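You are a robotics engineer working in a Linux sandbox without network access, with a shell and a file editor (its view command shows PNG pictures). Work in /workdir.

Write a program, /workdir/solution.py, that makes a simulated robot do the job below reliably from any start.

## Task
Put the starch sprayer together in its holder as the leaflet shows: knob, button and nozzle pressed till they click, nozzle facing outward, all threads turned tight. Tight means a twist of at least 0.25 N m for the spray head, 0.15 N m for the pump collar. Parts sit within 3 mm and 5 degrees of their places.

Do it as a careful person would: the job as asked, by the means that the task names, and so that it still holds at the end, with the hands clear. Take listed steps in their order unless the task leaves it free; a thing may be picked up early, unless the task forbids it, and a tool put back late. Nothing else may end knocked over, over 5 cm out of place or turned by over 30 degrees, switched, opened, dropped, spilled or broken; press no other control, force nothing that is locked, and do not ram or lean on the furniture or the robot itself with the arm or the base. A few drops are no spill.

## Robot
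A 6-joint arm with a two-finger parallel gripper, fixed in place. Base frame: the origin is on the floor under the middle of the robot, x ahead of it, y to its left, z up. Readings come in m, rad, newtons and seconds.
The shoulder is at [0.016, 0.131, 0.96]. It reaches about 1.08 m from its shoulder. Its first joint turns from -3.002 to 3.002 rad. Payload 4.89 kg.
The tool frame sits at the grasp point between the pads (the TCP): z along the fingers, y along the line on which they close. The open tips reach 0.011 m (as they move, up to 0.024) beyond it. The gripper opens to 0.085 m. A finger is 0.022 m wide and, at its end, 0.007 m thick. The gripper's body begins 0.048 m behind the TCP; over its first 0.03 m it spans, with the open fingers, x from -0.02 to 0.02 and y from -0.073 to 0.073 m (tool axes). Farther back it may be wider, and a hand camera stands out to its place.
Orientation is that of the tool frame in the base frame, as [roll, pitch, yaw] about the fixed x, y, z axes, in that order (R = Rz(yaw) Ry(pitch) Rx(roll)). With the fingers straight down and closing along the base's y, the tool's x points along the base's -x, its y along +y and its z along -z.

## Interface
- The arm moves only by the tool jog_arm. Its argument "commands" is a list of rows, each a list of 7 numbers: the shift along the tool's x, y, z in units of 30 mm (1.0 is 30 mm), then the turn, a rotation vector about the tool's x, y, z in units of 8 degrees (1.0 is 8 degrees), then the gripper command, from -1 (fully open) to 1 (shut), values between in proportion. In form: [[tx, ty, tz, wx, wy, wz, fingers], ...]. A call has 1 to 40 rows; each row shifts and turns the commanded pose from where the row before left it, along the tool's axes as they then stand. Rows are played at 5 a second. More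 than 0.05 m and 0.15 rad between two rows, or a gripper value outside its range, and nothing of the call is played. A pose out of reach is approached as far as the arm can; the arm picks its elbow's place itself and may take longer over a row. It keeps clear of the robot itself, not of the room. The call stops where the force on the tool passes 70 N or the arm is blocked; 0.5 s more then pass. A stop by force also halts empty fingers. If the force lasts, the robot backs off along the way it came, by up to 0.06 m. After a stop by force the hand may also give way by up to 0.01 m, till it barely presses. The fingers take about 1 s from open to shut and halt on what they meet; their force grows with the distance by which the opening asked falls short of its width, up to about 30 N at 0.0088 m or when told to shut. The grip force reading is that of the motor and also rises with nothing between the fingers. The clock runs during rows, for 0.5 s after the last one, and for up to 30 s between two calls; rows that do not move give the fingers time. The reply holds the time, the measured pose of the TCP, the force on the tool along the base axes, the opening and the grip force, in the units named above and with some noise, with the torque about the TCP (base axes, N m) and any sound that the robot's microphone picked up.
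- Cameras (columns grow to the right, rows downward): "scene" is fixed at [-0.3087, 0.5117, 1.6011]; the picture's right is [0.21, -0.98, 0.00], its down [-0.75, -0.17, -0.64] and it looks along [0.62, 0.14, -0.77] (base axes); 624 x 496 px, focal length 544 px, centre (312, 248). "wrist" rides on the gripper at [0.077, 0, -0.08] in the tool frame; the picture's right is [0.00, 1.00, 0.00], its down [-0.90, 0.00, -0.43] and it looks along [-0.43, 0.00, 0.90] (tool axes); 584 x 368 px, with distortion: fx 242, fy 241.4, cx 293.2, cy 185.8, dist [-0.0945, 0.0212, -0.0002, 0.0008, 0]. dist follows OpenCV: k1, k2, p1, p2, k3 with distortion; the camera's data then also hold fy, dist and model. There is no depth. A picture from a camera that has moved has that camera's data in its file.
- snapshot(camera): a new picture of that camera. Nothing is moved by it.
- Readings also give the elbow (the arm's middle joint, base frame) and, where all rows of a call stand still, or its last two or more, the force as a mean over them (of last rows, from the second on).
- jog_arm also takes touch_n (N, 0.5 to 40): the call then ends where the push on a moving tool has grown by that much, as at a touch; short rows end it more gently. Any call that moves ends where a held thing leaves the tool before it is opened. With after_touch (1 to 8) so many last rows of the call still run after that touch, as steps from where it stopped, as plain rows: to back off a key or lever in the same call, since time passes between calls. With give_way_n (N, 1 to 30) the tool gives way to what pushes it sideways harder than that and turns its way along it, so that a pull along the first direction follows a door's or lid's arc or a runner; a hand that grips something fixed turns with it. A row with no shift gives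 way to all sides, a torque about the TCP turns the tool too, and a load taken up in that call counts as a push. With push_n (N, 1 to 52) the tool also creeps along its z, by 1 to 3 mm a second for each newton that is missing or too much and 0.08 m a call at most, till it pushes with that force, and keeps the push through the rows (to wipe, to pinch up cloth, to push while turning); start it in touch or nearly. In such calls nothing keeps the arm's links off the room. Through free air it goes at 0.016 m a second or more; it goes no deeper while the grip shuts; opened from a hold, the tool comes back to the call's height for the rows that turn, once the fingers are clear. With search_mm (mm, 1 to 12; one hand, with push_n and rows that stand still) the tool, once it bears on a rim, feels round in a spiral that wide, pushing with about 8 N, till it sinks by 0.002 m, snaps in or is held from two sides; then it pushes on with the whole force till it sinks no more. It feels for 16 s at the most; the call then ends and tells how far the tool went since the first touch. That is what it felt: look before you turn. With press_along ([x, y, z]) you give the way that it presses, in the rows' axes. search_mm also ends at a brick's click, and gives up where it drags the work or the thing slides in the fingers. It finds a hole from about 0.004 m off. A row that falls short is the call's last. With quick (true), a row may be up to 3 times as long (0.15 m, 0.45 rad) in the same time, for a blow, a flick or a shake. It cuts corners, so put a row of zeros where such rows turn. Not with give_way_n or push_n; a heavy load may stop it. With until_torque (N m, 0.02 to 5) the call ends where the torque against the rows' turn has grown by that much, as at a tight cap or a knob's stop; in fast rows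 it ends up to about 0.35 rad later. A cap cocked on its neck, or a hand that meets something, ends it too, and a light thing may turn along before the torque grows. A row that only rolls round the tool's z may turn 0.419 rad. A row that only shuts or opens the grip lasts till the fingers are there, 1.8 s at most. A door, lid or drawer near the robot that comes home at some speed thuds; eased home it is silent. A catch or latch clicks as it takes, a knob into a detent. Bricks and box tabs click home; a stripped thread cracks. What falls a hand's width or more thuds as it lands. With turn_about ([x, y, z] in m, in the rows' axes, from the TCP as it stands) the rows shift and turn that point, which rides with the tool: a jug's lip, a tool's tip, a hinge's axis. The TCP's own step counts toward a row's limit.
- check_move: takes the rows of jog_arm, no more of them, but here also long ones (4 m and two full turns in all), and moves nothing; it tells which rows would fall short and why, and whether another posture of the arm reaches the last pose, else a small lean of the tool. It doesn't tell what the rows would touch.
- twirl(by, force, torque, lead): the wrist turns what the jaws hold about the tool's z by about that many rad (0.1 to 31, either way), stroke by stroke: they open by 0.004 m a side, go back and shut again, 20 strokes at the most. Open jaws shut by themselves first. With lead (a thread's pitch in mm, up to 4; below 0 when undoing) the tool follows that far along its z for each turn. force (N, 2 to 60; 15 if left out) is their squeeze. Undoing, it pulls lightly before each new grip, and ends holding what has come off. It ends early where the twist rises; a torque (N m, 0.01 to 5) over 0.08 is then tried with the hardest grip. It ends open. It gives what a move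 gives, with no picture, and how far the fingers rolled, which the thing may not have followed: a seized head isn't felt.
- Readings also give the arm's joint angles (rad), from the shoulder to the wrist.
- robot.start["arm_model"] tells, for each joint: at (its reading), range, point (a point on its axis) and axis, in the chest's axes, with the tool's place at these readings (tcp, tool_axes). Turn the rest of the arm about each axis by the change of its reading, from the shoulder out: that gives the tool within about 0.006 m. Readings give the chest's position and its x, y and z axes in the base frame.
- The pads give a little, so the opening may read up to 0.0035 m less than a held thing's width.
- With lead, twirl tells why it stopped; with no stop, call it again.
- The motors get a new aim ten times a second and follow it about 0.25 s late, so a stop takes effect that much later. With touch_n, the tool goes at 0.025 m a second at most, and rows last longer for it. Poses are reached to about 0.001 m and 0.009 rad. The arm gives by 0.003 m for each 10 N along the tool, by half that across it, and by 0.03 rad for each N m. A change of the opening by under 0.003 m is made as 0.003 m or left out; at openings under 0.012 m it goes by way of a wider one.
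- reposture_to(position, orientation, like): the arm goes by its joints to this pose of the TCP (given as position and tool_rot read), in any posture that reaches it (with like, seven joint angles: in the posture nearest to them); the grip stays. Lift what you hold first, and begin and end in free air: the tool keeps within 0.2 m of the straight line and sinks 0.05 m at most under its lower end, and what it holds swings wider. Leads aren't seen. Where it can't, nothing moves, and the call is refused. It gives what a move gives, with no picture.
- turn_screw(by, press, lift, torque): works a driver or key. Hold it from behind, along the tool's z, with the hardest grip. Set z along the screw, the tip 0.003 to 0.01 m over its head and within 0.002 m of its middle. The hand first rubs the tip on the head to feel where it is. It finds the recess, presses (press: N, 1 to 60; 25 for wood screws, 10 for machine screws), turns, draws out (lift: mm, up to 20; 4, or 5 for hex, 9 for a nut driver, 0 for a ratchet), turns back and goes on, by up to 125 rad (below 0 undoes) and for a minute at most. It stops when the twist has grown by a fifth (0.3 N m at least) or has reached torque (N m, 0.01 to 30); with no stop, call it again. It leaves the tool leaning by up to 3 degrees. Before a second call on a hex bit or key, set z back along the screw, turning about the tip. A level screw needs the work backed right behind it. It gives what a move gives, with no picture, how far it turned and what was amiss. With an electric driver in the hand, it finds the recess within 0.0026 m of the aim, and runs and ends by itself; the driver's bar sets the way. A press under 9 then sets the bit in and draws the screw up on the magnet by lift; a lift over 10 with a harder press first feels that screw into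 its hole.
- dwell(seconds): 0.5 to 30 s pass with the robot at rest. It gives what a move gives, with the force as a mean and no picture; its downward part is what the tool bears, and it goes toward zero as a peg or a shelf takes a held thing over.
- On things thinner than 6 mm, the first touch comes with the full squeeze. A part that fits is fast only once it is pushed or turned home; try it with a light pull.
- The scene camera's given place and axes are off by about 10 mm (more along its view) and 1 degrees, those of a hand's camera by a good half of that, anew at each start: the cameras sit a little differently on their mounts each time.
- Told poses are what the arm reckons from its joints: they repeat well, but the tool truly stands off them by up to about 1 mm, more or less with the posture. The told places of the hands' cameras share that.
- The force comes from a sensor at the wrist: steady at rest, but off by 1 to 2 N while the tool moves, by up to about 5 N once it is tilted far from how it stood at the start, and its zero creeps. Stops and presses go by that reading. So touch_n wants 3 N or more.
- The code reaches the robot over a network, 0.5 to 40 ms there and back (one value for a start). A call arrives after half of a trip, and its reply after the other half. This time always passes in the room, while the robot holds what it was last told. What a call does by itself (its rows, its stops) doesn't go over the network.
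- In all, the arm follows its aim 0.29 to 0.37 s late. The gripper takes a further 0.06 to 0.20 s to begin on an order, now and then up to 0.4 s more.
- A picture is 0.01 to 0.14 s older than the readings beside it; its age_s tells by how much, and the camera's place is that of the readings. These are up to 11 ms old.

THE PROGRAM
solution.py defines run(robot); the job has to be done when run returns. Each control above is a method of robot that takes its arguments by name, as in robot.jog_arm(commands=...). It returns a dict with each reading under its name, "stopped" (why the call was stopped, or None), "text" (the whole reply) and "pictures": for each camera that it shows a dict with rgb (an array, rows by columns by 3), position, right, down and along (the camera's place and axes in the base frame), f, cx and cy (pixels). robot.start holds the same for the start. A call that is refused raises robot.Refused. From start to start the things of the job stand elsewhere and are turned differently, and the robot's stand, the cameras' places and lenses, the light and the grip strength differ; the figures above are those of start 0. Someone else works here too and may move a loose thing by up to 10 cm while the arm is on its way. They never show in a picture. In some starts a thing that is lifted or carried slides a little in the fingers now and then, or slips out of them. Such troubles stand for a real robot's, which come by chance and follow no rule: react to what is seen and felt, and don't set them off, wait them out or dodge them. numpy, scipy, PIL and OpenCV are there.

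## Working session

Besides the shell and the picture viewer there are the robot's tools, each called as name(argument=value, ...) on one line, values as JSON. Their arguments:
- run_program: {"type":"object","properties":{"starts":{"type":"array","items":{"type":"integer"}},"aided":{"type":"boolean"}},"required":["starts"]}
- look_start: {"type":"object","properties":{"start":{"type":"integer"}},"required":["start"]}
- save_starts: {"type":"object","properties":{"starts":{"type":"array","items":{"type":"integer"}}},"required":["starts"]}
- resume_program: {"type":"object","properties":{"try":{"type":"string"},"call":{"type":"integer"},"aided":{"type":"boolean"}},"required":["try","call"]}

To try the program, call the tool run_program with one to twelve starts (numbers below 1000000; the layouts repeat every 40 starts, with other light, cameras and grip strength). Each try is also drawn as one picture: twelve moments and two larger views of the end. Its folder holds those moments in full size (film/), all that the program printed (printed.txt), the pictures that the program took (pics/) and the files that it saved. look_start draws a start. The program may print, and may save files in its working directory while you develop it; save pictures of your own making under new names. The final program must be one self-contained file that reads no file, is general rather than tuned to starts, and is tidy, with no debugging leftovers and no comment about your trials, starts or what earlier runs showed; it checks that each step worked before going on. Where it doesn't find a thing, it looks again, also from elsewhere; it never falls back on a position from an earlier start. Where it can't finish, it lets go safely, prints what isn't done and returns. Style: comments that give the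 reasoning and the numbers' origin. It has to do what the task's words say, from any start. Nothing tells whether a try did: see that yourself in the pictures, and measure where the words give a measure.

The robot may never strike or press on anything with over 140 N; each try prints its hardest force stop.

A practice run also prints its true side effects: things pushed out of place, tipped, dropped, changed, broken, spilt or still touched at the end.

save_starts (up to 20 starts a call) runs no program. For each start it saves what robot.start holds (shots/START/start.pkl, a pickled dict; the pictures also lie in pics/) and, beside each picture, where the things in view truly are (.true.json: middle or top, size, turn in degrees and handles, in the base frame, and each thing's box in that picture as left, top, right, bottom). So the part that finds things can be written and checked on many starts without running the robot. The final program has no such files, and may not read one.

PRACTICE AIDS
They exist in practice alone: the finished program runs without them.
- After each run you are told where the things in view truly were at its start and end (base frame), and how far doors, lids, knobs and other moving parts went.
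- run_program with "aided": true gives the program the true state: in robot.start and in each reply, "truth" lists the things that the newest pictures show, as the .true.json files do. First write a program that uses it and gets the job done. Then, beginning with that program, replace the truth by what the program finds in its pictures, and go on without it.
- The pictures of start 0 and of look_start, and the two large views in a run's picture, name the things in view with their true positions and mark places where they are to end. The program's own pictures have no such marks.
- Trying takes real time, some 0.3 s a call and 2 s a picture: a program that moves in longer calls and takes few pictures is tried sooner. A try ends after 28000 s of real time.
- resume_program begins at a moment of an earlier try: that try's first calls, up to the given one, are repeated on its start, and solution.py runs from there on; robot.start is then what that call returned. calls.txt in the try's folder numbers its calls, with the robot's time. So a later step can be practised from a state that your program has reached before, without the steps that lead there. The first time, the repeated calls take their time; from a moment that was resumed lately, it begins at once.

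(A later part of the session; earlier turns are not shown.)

View /workdir/runs/025_start238/film.png

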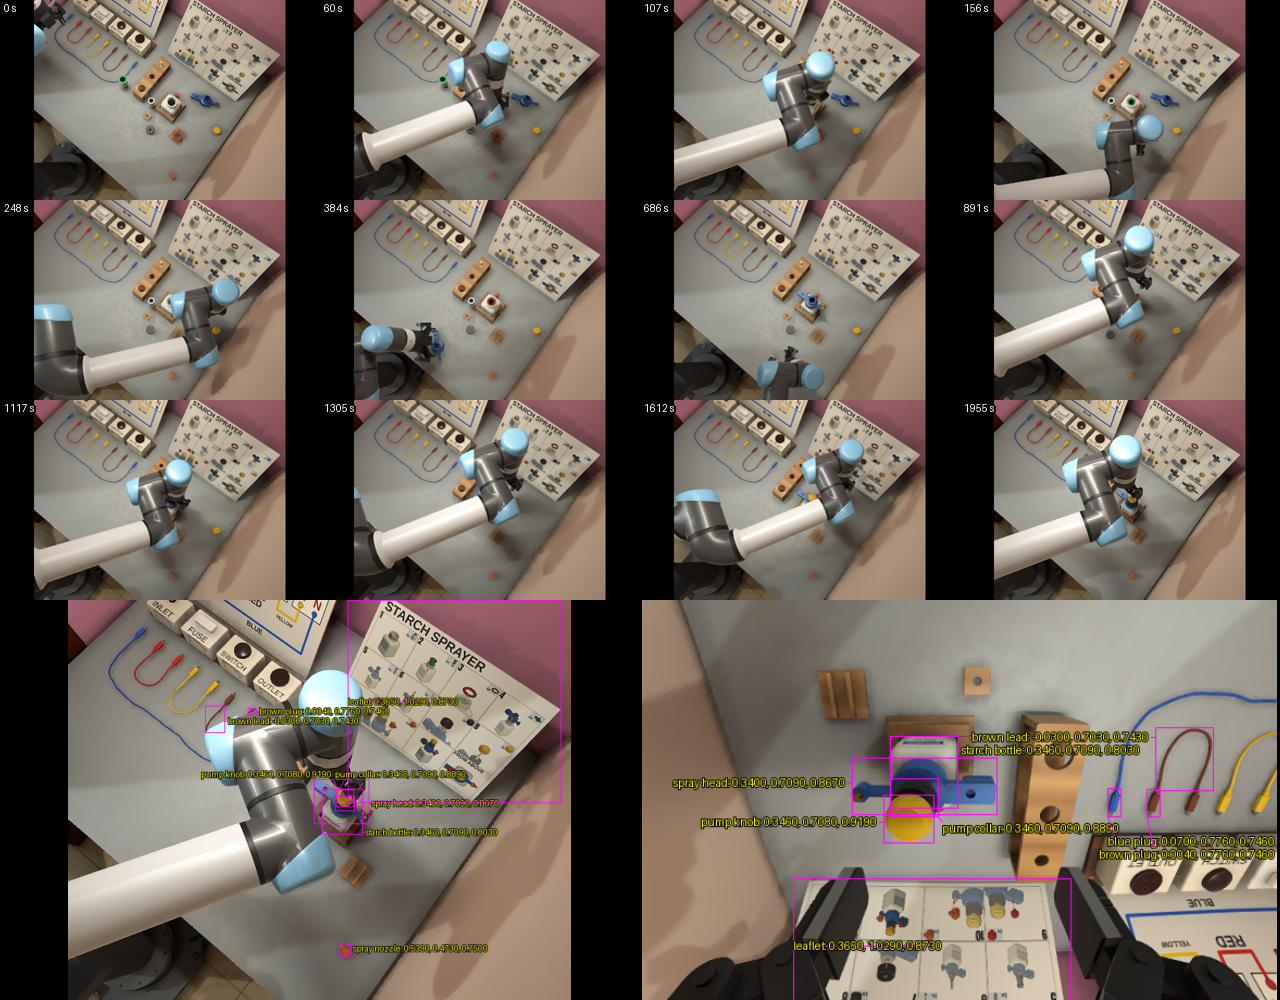

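```bash
cd /workdir; ls; wc -l src/*; cat src/10* src/20* src/30*
```

```text
__pycache__
build.sh
dev
pics
runs
shots
solution.py
src
start0
tmp
  251 src/10_geometry.py
  112 src/20_models.py
  149 src/30_arm.py
  209 src/40_vision.py
  184 src/50_finding.py
  329 src/60_cell.py
  155 src/70_plans.py
  359 src/80_job.py
 1748 total
from dataclasses import dataclass

import cv2
import numpy as np
from scipy.optimize import least_squares
from scipy.spatial.transform import Rotation

DEG = np.pi / 180
UP = np.array([0.0, 0.0, 1.0])
HERE = np.eye(4)


class Trouble(Exception):
    """A step did not work; the text says what was seen or felt."""


class Lost(Trouble):
    """A part was looked for from many places, in vain."""


# ---------------------------------------------------------------- poses

def pose(at=(0, 0, 0), turn=(0, 0, 0)):
    """4 x 4 pose from a place and a rotation vector; stacks of either give a stack of poses."""
    at, turn = np.broadcast_arrays(np.asarray(at, float), np.asarray(turn, float))
    T = np.zeros(at.shape[:-1] + (4, 4))
    T[..., :3, :3] = Rotation.from_rotvec(turn.reshape(-1, 3).copy()).as_matrix().reshape(at.shape + (3,))
    T[..., :3, 3], T[..., 3, 3] = at, 1
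    return T


def about(axis, angle):
    """Turn (or stack of turns) about the x, y or z axis."""
    return pose(turn=np.multiply.outer(angle, np.eye(3)["xyz".index(axis)]))


def along(axis, length):
    """Shift (or stack of shifts) along the x, y or z axis."""
    return pose(np.multiply.outer(length, np.eye(3)["xyz".index(axis)]))


def inverse(T):
    out = np.zeros_like(T)
    out[..., :3, :3] = T[..., :3, :3].swapaxes(-1, -2)
    out[..., :3, 3] = -np.einsum("...ji,...j->...i", T[..., :3, :3], T[..., :3, 3])
    out[..., 3, 3] = 1
    return out


def carry(T, points):
    """Points (n x 3) moved by a pose, or by each pose of a stack."""
    return points @ T[..., :3, :3].swapaxes(-1, -2) + T[..., None, :3, 3]


def dot(a, b):
    return np.einsum("...i,...i->...", a, b)


def length(v):
    return np.sqrt(dot(v, v))


def unit(v):
    return v / (length(v)[..., None] + 1e-12)


def wrap(angle):
    return (angle + np.pi) % (2 * np.pi) - np.pi


def heading(T):
    return np.arctan2(T[..., 1, 0], T[..., 0, 0])


def lean(T):
    """Angle between a pose's z axis and straight up."""
    return np.arccos(np.clip(T[..., 2, 2], -1, 1))


def angle_between(a, b):
    """The turn that takes one pose's axes into another's."""
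    return np.arccos(np.clip((np.einsum("...ij,...ij->...", a[..., :3, :3], b[..., :3, :3]) - 1) / 2, -1, 1))


def raised(T, height):
    return along("z", height) @ T


def stood(T, height):
    """The same place and heading, exactly upright."""
    return pose((*T[:2, 3], height), heading(T) * UP)


def grid(*axes):
    """Every combination of the given values, one flat array for each."""
    return [a.ravel() for a in np.meshgrid(*axes, indexing="ij")]


DOWN = about("x", np.pi)  # fingers straight down, hand camera on the +x side


# ---------------------------------------------------------------- solids

class Solid:
    """Something with bounds in its own axes and a pose within the shape that it belongs to."""

    def __init__(self, low, high, at=HERE):
        self.low, self.high, self.at, self.back = np.array(low, float), np.array(high, float), at, inverse(at)
        self.middle = (self.low + self.high) / 2

    def span(self, points, eye, inset):
        """Where the sight lines from points to the eye enter and leave the bounds, as fractions of the way."""
        way = eye - points + 1e-9
        a, b = (self.low + inset - points) / way, (self.high - inset - points) / way
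        return np.minimum(a, b).max(-1).clip(min=0), np.maximum(a, b).min(-1).clip(max=1)


class Box(Solid):
    def distance(self, points):
        out = np.abs(points - self.middle) - (self.high - self.low) / 2
        inside = np.maximum(np.maximum(out[..., 0], out[..., 1]), out[..., 2])
        return length(np.maximum(out, 0)) + np.minimum(inside, 0)

    def hides(self, points, eye):
        enter, leave = self.span(points, eye, np.minimum(0.4, self.high - self.middle))
        return enter < leave

    def edges(self, eye, step):
        """Points on the twelve edges and the edges' directions. The corners, often rounded, are left out."""
        points, ways = [], []
        for axis, size in enumerate(self.high - self.low):
            count = int(size / step)
            values = [[lo, hi] for lo, hi in zip(self.low, self.high)]
            values[axis] = self.low[axis] + (np.arange(count) + 1) * size / (count + 1)
            points.append(np.column_stack(grid(*values)))
            ways.append(np.tile(np.eye(3)[axis], (4 * count, 1)))
        return [np.broadcast_to(a, eye.shape[:-1] + a.shape) for a in (np.vstack(points), np.vstack(ways))]


class Lathe(Solid):
    """A body turned about z. Its profile lists (radius, height), going up the outside and down the inside."""
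    CELL, RIM = 0.2, 20  # the distance table's cell and how far it reaches beyond the body

    def __init__(self, profile, at=HERE):
        self.profile = np.array(profile, float)
        faces = unit(np.roll(self.profile, -1, 0) - self.profile)[:, ::-1] * (1, -1)  # outward normals
        self.circles = [c for c in zip(self.profile, np.roll(faces, 1, 0), faces) if c[0][0] > 0]
        self.walls = [(a, b) for a, b in zip(self.profile, self.profile[1:]) if b[1] > a[1] and a[0] + b[0] > 0]
        radius, (bottom, top) = self.profile[:, 0].max(), np.sort(self.profile[:, 1])[[0, -1]]
        super().__init__((-radius, -radius, bottom), (radius, radius, top), at)
        self.corner = np.array([0, bottom - self.RIM])
        self.size = np.array([radius + self.RIM, top - bottom + 2 * self.RIM])
        body = np.zeros(np.int32(self.size[::-1] / self.CELL) + 2, np.uint8)
        cv2.fillPoly(body, [np.int32(np.round((self.profile - self.corner) / self.CELL))], 1)
        outside, inside = (cv2.distanceTransform(a, cv2.DIST_L2, 5) for a in (1 - body, body))
        self.table = (outside - (inside - 1).clip(min=0)) * self.CELL

    def distance(self, points):
        spot = np.stack([np.hypot(points[..., 0], points[..., 1]), points[..., 2]], -1) - self.corner
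        near = spot.clip(0, self.size)
        cell = np.int32(near / self.CELL + 0.5)
        return self.table[cell[..., 1], cell[..., 0]] + length(spot - near)

    def hides(self, points, eye):
        enter, leave = self.span(points, eye, 0)
        hit = enter < leave
        steps = np.linspace(enter[hit], leave[hit], 48, axis=1)[..., None]
        hit[hit] = self.distance(points[hit, None] + steps * (eye - points)[hit, None]).min(1) < -0.3
        return hit

    def edges(self, eye, step):
        """Points and directions on its circles and on the lines where the eye grazes its walls.
        Where no edge shows to that eye, the direction is zero."""
        points, ways = [], []
        bearing, away = np.arctan2(eye[..., 1:2], eye[..., :1]), np.hypot(eye[..., :1], eye[..., 1:2]) + 1e-6
        for (radius, height), before, after in self.circles:
            a = np.linspace(0, 2 * np.pi, max(6, int(2 * np.pi * radius / step)), endpoint=False)
            one, other = (n[0] * (away * np.cos(a - bearing) - radius) + n[1] * (eye[..., 2:] - height) > 0
                          for n in (before, after))
            shows = one | other if before @ after < np.cos(55 * DEG) else one ^ other  # a chamfer only in outline
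            points.append(np.column_stack([radius * np.cos(a), radius * np.sin(a), a * 0 + height]))
            ways.append(np.column_stack([-np.sin(a), np.cos(a), a * 0]) * shows[..., None])
        for (r0, z0), (r1, z1) in self.walls:
            count = int(np.hypot(r1 - r0, z1 - z0) / step + 0.7)
            share = np.repeat((np.arange(count) + 0.5) / max(count, 1), 2)
            radius, height, slope = r0 + share * (r1 - r0), z0 + share * (z1 - z0), (r1 - r0) / (z1 - z0)
            graze = (radius + slope * (eye[..., 2:] - height)) / away
            a = bearing + np.tile([1, -1], count) * np.arccos(graze.clip(-1, 1))
            points.append(np.stack([radius * np.cos(a), radius * np.sin(a), a * 0 + height], -1))
            ways.append(np.stack([slope * np.cos(a), slope * np.sin(a), a * 0 + 1], -1) * (abs(graze) < 1)[..., None])
        return [np.concatenate([np.broadcast_to(a, eye.shape[:-1] + a.shape[-2:]) for a in arrays], -2)
                for arrays in (points, ways)]


class Bore(Lathe):
    """A hole in a board: it shows a circle but takes nothing away."""

    def __init__(self, x, y, z, diameter):
        super().__init__([(0, 0), (diameter / 2, 0)], pose((x, y, z)))


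class Shape(Solid):
    """Solids that move as one."""

    def __init__(self, *solids):
        self.solids = solids
        corners = np.vstack([carry(s.at, np.column_stack(grid(*zip(s.low, s.high)))) for s in solids])
        super().__init__(corners.min(0), corners.max(0))

    def distance(self, points):
        """Signed distance of points in the shape's own axes."""
        return np.min([s.distance(carry(s.back, points)) for s in self.solids], 0)

    def filling(self, count):
        """Points spread through its material."""
        points = np.random.default_rng(0).uniform(self.low, self.high, (400 * count, 3))
        return points[self.distance(points) < -0.7][:count]

    def hides(self, T, points, eye):
        """Which of the points the shape, standing at T, hides from the eye (or each from its own eye)."""
        points, eye = carry(inverse(T), points), carry(inverse(T), np.atleast_2d(eye))
        hidden = np.zeros(len(points), bool)
        if np.any(np.less(*self.span(points, eye, 0))):
            for solid in self.solids:
                hidden |= solid.hides(carry(solid.back, points), carry(solid.back, eye))
        return hidden

    def edges(self, T, eye, step):
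        """Edge points and directions of the shape at T (or at each pose of a stack), hidden ones included."""
        points, ways = [], []
        for solid in self.solids:
            at = T @ solid.at
            p, w = solid.edges(carry(inverse(at), eye[None])[..., 0, :], step)
            points.append(carry(at, p))
            ways.append(w @ at[..., :3, :3].swapaxes(-1, -2))
        return np.concatenate(points, -2), np.concatenate(ways, -2)


def clearance(points, radii, things, beyond=30.0):
    """Least gap between each set of balls (... x n x 3) and the (shape, pose) things, capped at `beyond`."""
    sets = points.reshape(-1, *points.shape[-2:])
    middles = sets.mean(1)
    sizes = (length(sets - middles[:, None]) + radii).max(1, initial=0)
    gaps = np.full(len(sets), float(beyond))
    for shape, T in things:
        for solid in shape.solids:
            back = solid.back @ inverse(T)
            near = solid.distance(carry(back, middles)) - sizes < gaps
            if near.any():
                gaps[near] = np.minimum(gaps[near], (solid.distance(carry(back, sets[near])) - radii).min(1))
    return gaps.reshape(points.shape[:-2])


# ---------------------------------------------------------------- what stands on the bench
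# All sizes were measured by laying edges over hand camera pictures taken from several sides.

TABLE = 740.0  # the bench top over the floor; refined from the pictures

FIXTURE = Shape(
    Box((-58, -58, 0), (58, 58, 6)), Box((-51, -51, 0), (51, 51, 31.5)),  # the holder
    Box((-180, -60, 67.4), (-120, 160, 75)), Box((-180, -60, 0), (-120, 160, 20)),  # the rack's top and base
    Box((-180, -60, 0), (-120, -52, 68)), Box((-180, 152, 0), (-120, 160, 68)),  # and its ends
    Box((80, -115, 0), (140, -55, 4)), Box((96, -111, 0), (102, -59, 13)), Box((118, -111, 0), (124, -59, 13)),  # ring
    Box((-76, -116, 0), (-44, -84, 11.7)))  # a small block
RACK_HOLES = (Bore(-150, 120, 75, 16), Bore(-150, 50, 75, 24), Bore(-150, -25, 75, 33.2))
LANDMARKS = Shape(  # the fixture's cleanest edges
    Box((-51, -51, 31.5), (51, 51, 31.5)), Box((-179.8, -59.9, 67.4), (-120, 159.6, 75)), *RACK_HOLES,
    Box((-76, -116, 11.7), (-44, -84, 11.7)))
BOTTLE = Shape(Box((-35, -35, 6), (35, 35, 88)),
               Lathe([(17, 80), (40, 80), (24, 100), (24, 121), (20.7, 121), (20.7, 112), (17, 112)]))
RIM = Shape(Bore(0, 0, 121, 47.8), Bore(0, 0, 121, 40.8))  # the top of the bottle's neck
SHEET = Shape(Box((-210, 6.4, -1), (210, 306, 0), about("x", 60 * DEG)))
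LEAFLET = Shape(Box((-210, -60, -200), (210, 306, 0), about("x", 60 * DEG)))  # the sheet and the room behind it
ROOM = Shape(Box((-1500, -410, -40), (300, 500, 0)),  # the bench top
             Box((297, -1500, -700), (400, 600, 1500)), Box((-1500, 400, 0), (300, 500, 1500)),  # the walls
             Box((-900, 120, 0), (-255, 225, 58)),  # another job's board, and its chart
             Box((-900, 0, -30), (-240, 400, 0), pose((0, 228, 0), (60 * DEG, 0, 0))))


@dataclass
class Hold:
    """Where the pads can take a part: across its axis at this height, the tips best reaching `bite` further."""
    height: float
    width: float
    bite: float = 5
    shift: float = 0  # of the grip's middle from the axis


class Part(Shape):
    """A part in its own axes: the origin under its axis, z up as it is fitted, x along a spout."""

    def __init__(self, name, solids, holds, colour, stands=0):
        super().__init__(*solids)
        self.name, self.holds = name, holds
        self.colour = colour  # "black", "grey", or the middle and the width of its hue in degrees
        self.stands = stands  # its height on the stand that is made for it
        self.round = len(solids) == 1
        self.flesh = self.filling(40)
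        self.skin = self.edges(HERE, np.array([0, 1e4, 0]), 5)[0]


SIDEWAYS = about("y", 90 * DEG)  # lays a turned body along x
TUBE = Part("dip tube",
            [Lathe([(0, 0), (11.8, 0), (11.8, 10), (3.7, 10), (3.7, 41.3), (15.6, 46.8), (15.6, 100.6), (20, 100.6),
                    (20, 103), (12.6, 103), (12.6, 50), (0, 50)])],
            [Hold(102, 40), Hold(70, 31.2, 8)], colour=(135, 20))
# Squeezed across, the ring would go oval, so it is taken by its wall. The flat inner pad bridges its curve.
RING = Part("sealing ring",
            [Lathe([(14.8, 0), (18.5, 0), (20, 1.5), (20, 4.5), (18.5, 6), (14.8, 6), (13.4, 4.5), (13.4, 1.5)])],
            [Hold(4.8, 12.3, 3, shift=14.2)], colour=(9, 6), stands=13)
HEAD = Part("spray head",
            [Lathe([(24.5, 0), (27.8, 0), (27.8, 21.3), (15.9, 30.2), (15.9, 50), (12.9, 50), (12.9, 18), (24.5, 18)]),
             Box((-73.4, -10.9, 16), (-24, 10.9, 25.8)), Box((-72, -9, 4), (-40, 9, 16)), Bore(-50, 0, 25.8, 8.2),
             Lathe([(0, 24), (5.6, 24), (5.6, 50), (0, 50)], pose((0, 0, 20.2)) @ SIDEWAYS),
             Lathe([(0, 13.5), (7.7, 13.5), (7.7, 30), (3.6, 30), (3.6, 39.5), (0, 39.5)], pose((55, 0, 0)))],
            [Hold(41, 31.8, 8), Hold(11, 55.6, 8)], colour=(219, 15))
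BARREL = Part("pump barrel",
              [Lathe([(0, 0), (10.3, 0), (11.2, 1.2), (11.2, 88), (14.9, 88), (14.9, 91), (9.2, 91), (9.2, 6), (0, 6)])],
              [Hold(90, 29.8), Hold(62, 22.4, 8)], colour="grey")
PLUNGER = Part("pump plunger",
               [Lathe([(0, 0), (8, 0), (8, 10), (4.5, 10), (4.5, 67.3), (7.8, 67.3), (7.8, 69.3), (4.5, 69.3),
                       (4.5, 106.2), (3.5, 108.2), (0, 108.2)])],
               [Hold(101, 8.9, 8), Hold(88, 8.9)], colour="grey", stands=6)
COLLAR = Part("pump collar",
              [Lathe([(17, 0), (19.6, 0), (19.6, 18.7), (4.8, 18.7), (4.8, 15.5), (17, 15.5)])],
              [Hold(13, 39.6, 8), Hold(6, 39.6)], colour="black")
KNOB = Part("pump knob",
            [Lathe([(4.5, 0), (14.6, 0), (18.1, 6.3), (18.1, 14.3), (13.9, 21), (0, 21), (0, 10), (4.5, 10)])],
            [Hold(10.3, 36.2)], colour=(46, 6))
BUTTON = Part("thumb button",
              [Lathe([(0, 0), (2.5, 0), (3.7, 2), (3.7, 8.1), (8.7, 8.1), (8.7, 17.3), (7.5, 18.7), (0, 18.7)])],
              [Hold(15, 17.4), Hold(11.5, 17.4)], colour=(3, 7))
NOZZLE = Part("spray nozzle",
              [Lathe([(3.6, 0), (9.25, 0), (9.25, 18.4), (8, 21), (0, 21), (0, 10), (3.6, 10)]),
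               Lathe([(0, 7), (5, 7), (5, 15), (2.9, 19.1), (0, 19.1)], pose((0, 0, 15.3)) @ SIDEWAYS)],
              [Hold(14, 18.5, 8), Hold(3.5, 18.5)], colour=(22, 4))


@dataclass
class Step:
    """A step of the leaflet. Heights are those of the part's foot."""
    part: Part
    onto: Shape
    mouth: tuple  # the middle of the rim or the tip that the part meets first, in the axes of `onto`
    depth: float  # how far under the mouth it ends
    rests: float = 0  # how far over its end it comes to rest by itself
    loose: float = 0  # up to this far over its end it is guided well enough to be let go
    pitch: float = 0
    torque: float = 0
    clicks: bool = False


# The torques are 1.6 times those asked for, since the wrist's reading is noisy.
STEPS = (Step(TUBE, BOTTLE, (0, 0, 121), 110, loose=26),
         Step(RING, BOTTLE, (0, 0, 121), 7, loose=6.5),
         Step(HEAD, BOTTLE, (0, 0, 121), 19, rests=8, loose=8, pitch=4, torque=0.4),
         Step(BARREL, HEAD, (0, 0, 50), 88, loose=26),
         Step(PLUNGER, BARREL, (0, 0, 91), 85, loose=20),
         Step(COLLAR, PLUNGER, (0, 0, 108), 38, rests=6, loose=10, pitch=3, torque=0.24),
         Step(KNOB, PLUNGER, (0, 0, 108), 10, rests=1, loose=3, clicks=True),
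         Step(BUTTON, HEAD, (-50, 0, 25.8), 7.8, rests=1, loose=3, clicks=True),
         Step(NOZZLE, HEAD, (55, 0, 39.5), 9.5, rests=10, loose=3, clicks=True))
PARTS = tuple(step.part for step in STEPS)


# ---------------------------------------------------------------- the arm

# Link lengths and joint ranges as robot.start["arm_model"] gives them, without its idle third joint.
SHOULDER = np.array([60.0, 0.0, 960.0])
UPPER, FORE, SIDE, WRIST_SIDE, WRIST, REACH = 425, 392, 134, 127, 100, 242
RANGES = np.array([[-2.967, 2.967], [-1.658, 1.955], [0.035, 2.862], [-1.152, 4.765], [0, np.pi], [-3.054, 3.054]])
STIFFNESS = 2.0  # N for each mm that a press is ordered beyond the touch
WIDEST = 85.0
SQUEEZE = 9.0  # asked this much under a thing's width, the jaws give their full force
LENS_AT = np.array([77.0, 0.0, -80.0])  # the hand camera in the tool frame


def solve_joints(T):
    """Joint angles for tool poses in the base frame, in the posture that the arm starts in (elbow up, wrist
    outward). Also tells which poses are well within reach, and gives balls that cover the arm's links."""
    x, z = T[..., :3, 0], T[..., :3, 2]
    hub = T[..., :3, 3] - REACH * z
    out = hub - SHOULDER
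    across = SIDE / np.hypot(out[..., 0], out[..., 1])
    base = np.arctan2(out[..., 1], out[..., 0]) - np.arcsin(across.clip(max=1))
    ahead = np.stack([np.cos(base), np.sin(base), base * 0], -1)
    left = np.cross(UP, ahead)
    neck = unit(np.cross(z, left))
    knuckle = hub - WRIST * neck
    wrist = knuckle - WRIST_SIDE * left
    far, high = dot(wrist - SHOULDER, ahead), wrist[..., 2] - SHOULDER[2]
    bend = np.arccos(np.clip((far ** 2 + high ** 2 - UPPER ** 2 - FORE ** 2) / (2 * UPPER * FORE), -1, 1))
    lift = np.arctan2(far, high) - np.arctan2(FORE * np.sin(bend), UPPER + FORE * np.cos(bend))
    pitch = np.arctan2(-neck[..., 2], dot(neck, ahead))
    joints = np.stack([base, lift, bend, lift + bend - pitch, np.arccos(np.clip(dot(z, left), -1, 1)),
                       np.arctan2(dot(np.cross(x, neck), z), -dot(neck, x))], -1)
    spare = np.array([0.1, 0.1, 0.3, 0.1, 0.35, 0.03])  # more where a straight elbow or wrist would lock the arm
    fine = (across < 0.7) & np.all((joints > RANGES[:, 0] + spare) & (joints < RANGES[:, 1] - spare), -1)
    elbow = SHOULDER + UPPER * (np.sin(lift)[..., None] * ahead + np.cos(lift)[..., None] * UP)
    balls = [(wrist - 20 * left, 60), (wrist + 50 * left, 50), (knuckle - 20 * neck, 56), (hub, 52),
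             (hub - 25 * z, 50), (hub + 50 * z, 46), (elbow, 72), (elbow + SIDE * left, 72)]
    balls += [(elbow + share * (wrist - elbow), 55) for share in (0.2, 0.4, 0.6, 0.8)]
    return joints, fine, np.stack([b for b, _ in balls], -2), np.array([r for _, r in balls], float)


def tool_turn(joints):
    """The tool's orientation in the base frame at these joint angles."""
    base, lift, bend, wrist, swing, roll = np.moveaxis(joints, -1, 0)
    return (about("z", base) @ about("y", lift + bend - wrist) @ about("x", np.pi / 2 - swing)
            @ about("y", np.pi) @ about("z", roll))


def tip_reach(opening):
    """How far the fingertips stand beyond the TCP: they swing on 57.5 mm links as the jaws shut."""
    return -33 + np.sqrt(57.5 ** 2 - (opening / 2 - 5.5) ** 2)


def hand_balls(opening):
    """Balls (centres in the tool frame, radii) that cover the gripper and its camera at this opening."""
    pad, tip = opening / 2, tip_reach(opening)
    finger = [(x, pad + y, tip, 0) for x in (-11, 0, 11) for y in (0, 7)]
    finger += [(x, pad + 3.7, tip - z, 3.8) for x in (-7.5, 0, 7.5) for z in (3.8, 10, 17, 25, 33)]
    links = [((pad + 10, tip - 33), (pad + 25.5, tip - 51), (-7.5, 7.5), 6.5, 4),
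             ((pad + 25.5, tip - 51), (60, -80), (-6.5, 6.5), 8, 4),
             ((pad + 7.5, tip - 44.5), (13, -77.5), (-14, 0, 14), 6, 4)]
    for start, end, sides, radius, count in links:
        finger += [(x, y, z, radius) for x in sides for y, z in np.linspace(start, end, count)]
    body = [(0, y, -76, 22) for y in (-24, 0, 24)] + [(0, y, z, 39) for y in (-7, 7) for z in (-108, -135)]
    camera = [(81, 0, -88, 24), (66, 0, -112, 15), (52, 0, -132, 15)]
    balls = np.vstack([finger, np.multiply(finger, (1, -1, 1, 1)), body, camera])
    return balls[:, :3], balls[:, 3]


class Arm:
    """The robot's controls in millimetres and in the bench frame."""

    def __init__(self, robot):
        self.robot = robot
        self.bench = np.eye(4)  # the bench frame's pose in the base frame, once it is found
        self.fingers = -1.0
        self.clicks = 0
        self.note(robot.start)

    def note(self, reply):
        self.reply = reply
        self.told = pose(1000 * np.array(reply["position"]), Rotation.from_euler("xyz", reply["tool_rot"]).as_rotvec())
        self.opening = 1000 * reply["opening"]
        self.force = np.array(reply.get("mean force", reply["wrist_force"])) @ self.bench[:3, :3]
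        self.stopped = reply["stopped"] or ""
        self.clicks += "snap" in str(reply.get("heard"))

    @property
    def tool(self):
        return inverse(self.bench) @ self.told

    def joints(self, T):
        return solve_joints(self.bench @ T)[0]

    def gap(self, T, opening, things, load=()):
        """Clearance of arm, hand and held points (tool frame) at each tool pose; -99 where it is out of reach."""
        _, fine, links, link_radii = solve_joints(self.bench @ T)
        centres, radii = hand_balls(opening)
        low = centres[:, 2] > -30  # the fingers come near most things, the rest seldom
        gaps = [clearance(carry(inverse(self.bench), links[fine]), link_radii, things)]
        gaps += [clearance(carry(T[fine], centres[some]), radii[some], things) for some in (low, ~low)]
        if len(load):
            gaps.append(clearance(carry(T[fine], load), 0, things))
        least = np.full(fine.shape, -99.0)
        least[fine] = np.min(gaps, 0)
        return least

    def between(self, a, b, step, turn):
        """Poses on the straight line from a to b. The tool turns as the joints would, which takes the wrist
        the way round that its range allows."""
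        start, end = self.joints(a), self.joints(b)
        turns = tool_turn(np.linspace(start, end, 11))
        count = int(max(length(b[:3, 3] - a[:3, 3]) / step, 10 * angle_between(turns[1:], turns[:-1]).max() / turn)) + 1
        poses = inverse(self.bench) @ tool_turn(np.linspace(start, end, count + 1))
        poses[:, :3, 3] = np.linspace(a[:3, 3], b[:3, 3], count + 1)
        return poses[1:]

    def play(self, poses, **options):
        """Takes the tool through these poses, one row each. True if nothing stopped it."""
        steps = inverse(np.concatenate([self.tool[None], poses[:-1]])) @ poses
        rows = np.column_stack([steps[:, :3, 3] / 30, Rotation.from_matrix(steps[:, :3, :3]).as_rotvec() / (8 * DEG),
                                np.full(len(steps), self.fingers)])
        for first in range(0, len(rows), 40):
            self.note(self.robot.jog_arm(commands=rows[first:first + 40].tolist(), **options))
            if self.stopped:
                return False
        return True

    def line(self, goal, step=40.0, **options):
        return self.play(self.between(self.tool, goal, step, 0.13), **options)

    def shift(self, by, step=40.0, rest=0, **options):
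        """Moves without turning; `rest` rows at the end give a steady force reading."""
        count = int(np.ceil(length(np.asarray(by, float)) / step - 1e-6))
        share = np.append(np.arange(1, count + 1) / max(count, 1), np.ones(rest))
        return self.play(pose(np.outer(share, by)) @ self.tool, **options)

    def jaws(self, opening):
        self.fingers = float(np.clip(1 - 2 * opening / WIDEST, -1, 1))
        self.note(self.robot.jog_arm(commands=[[0.0] * 6 + [self.fingers]]))

    def feel(self, radius):
        """Bears down lightly and feels round in a spiral till what is held sinks in."""
        self.shift((0, 0, 0), rest=3, push_n=5, search_mm=radius, press_along=(-self.tool[2, :3]).tolist())

    def twirl(self, **options):
        self.note(self.robot.twirl(**options))
        self.fingers = float(np.clip(1 - 2 * self.opening / WIDEST, -1, 1))
```

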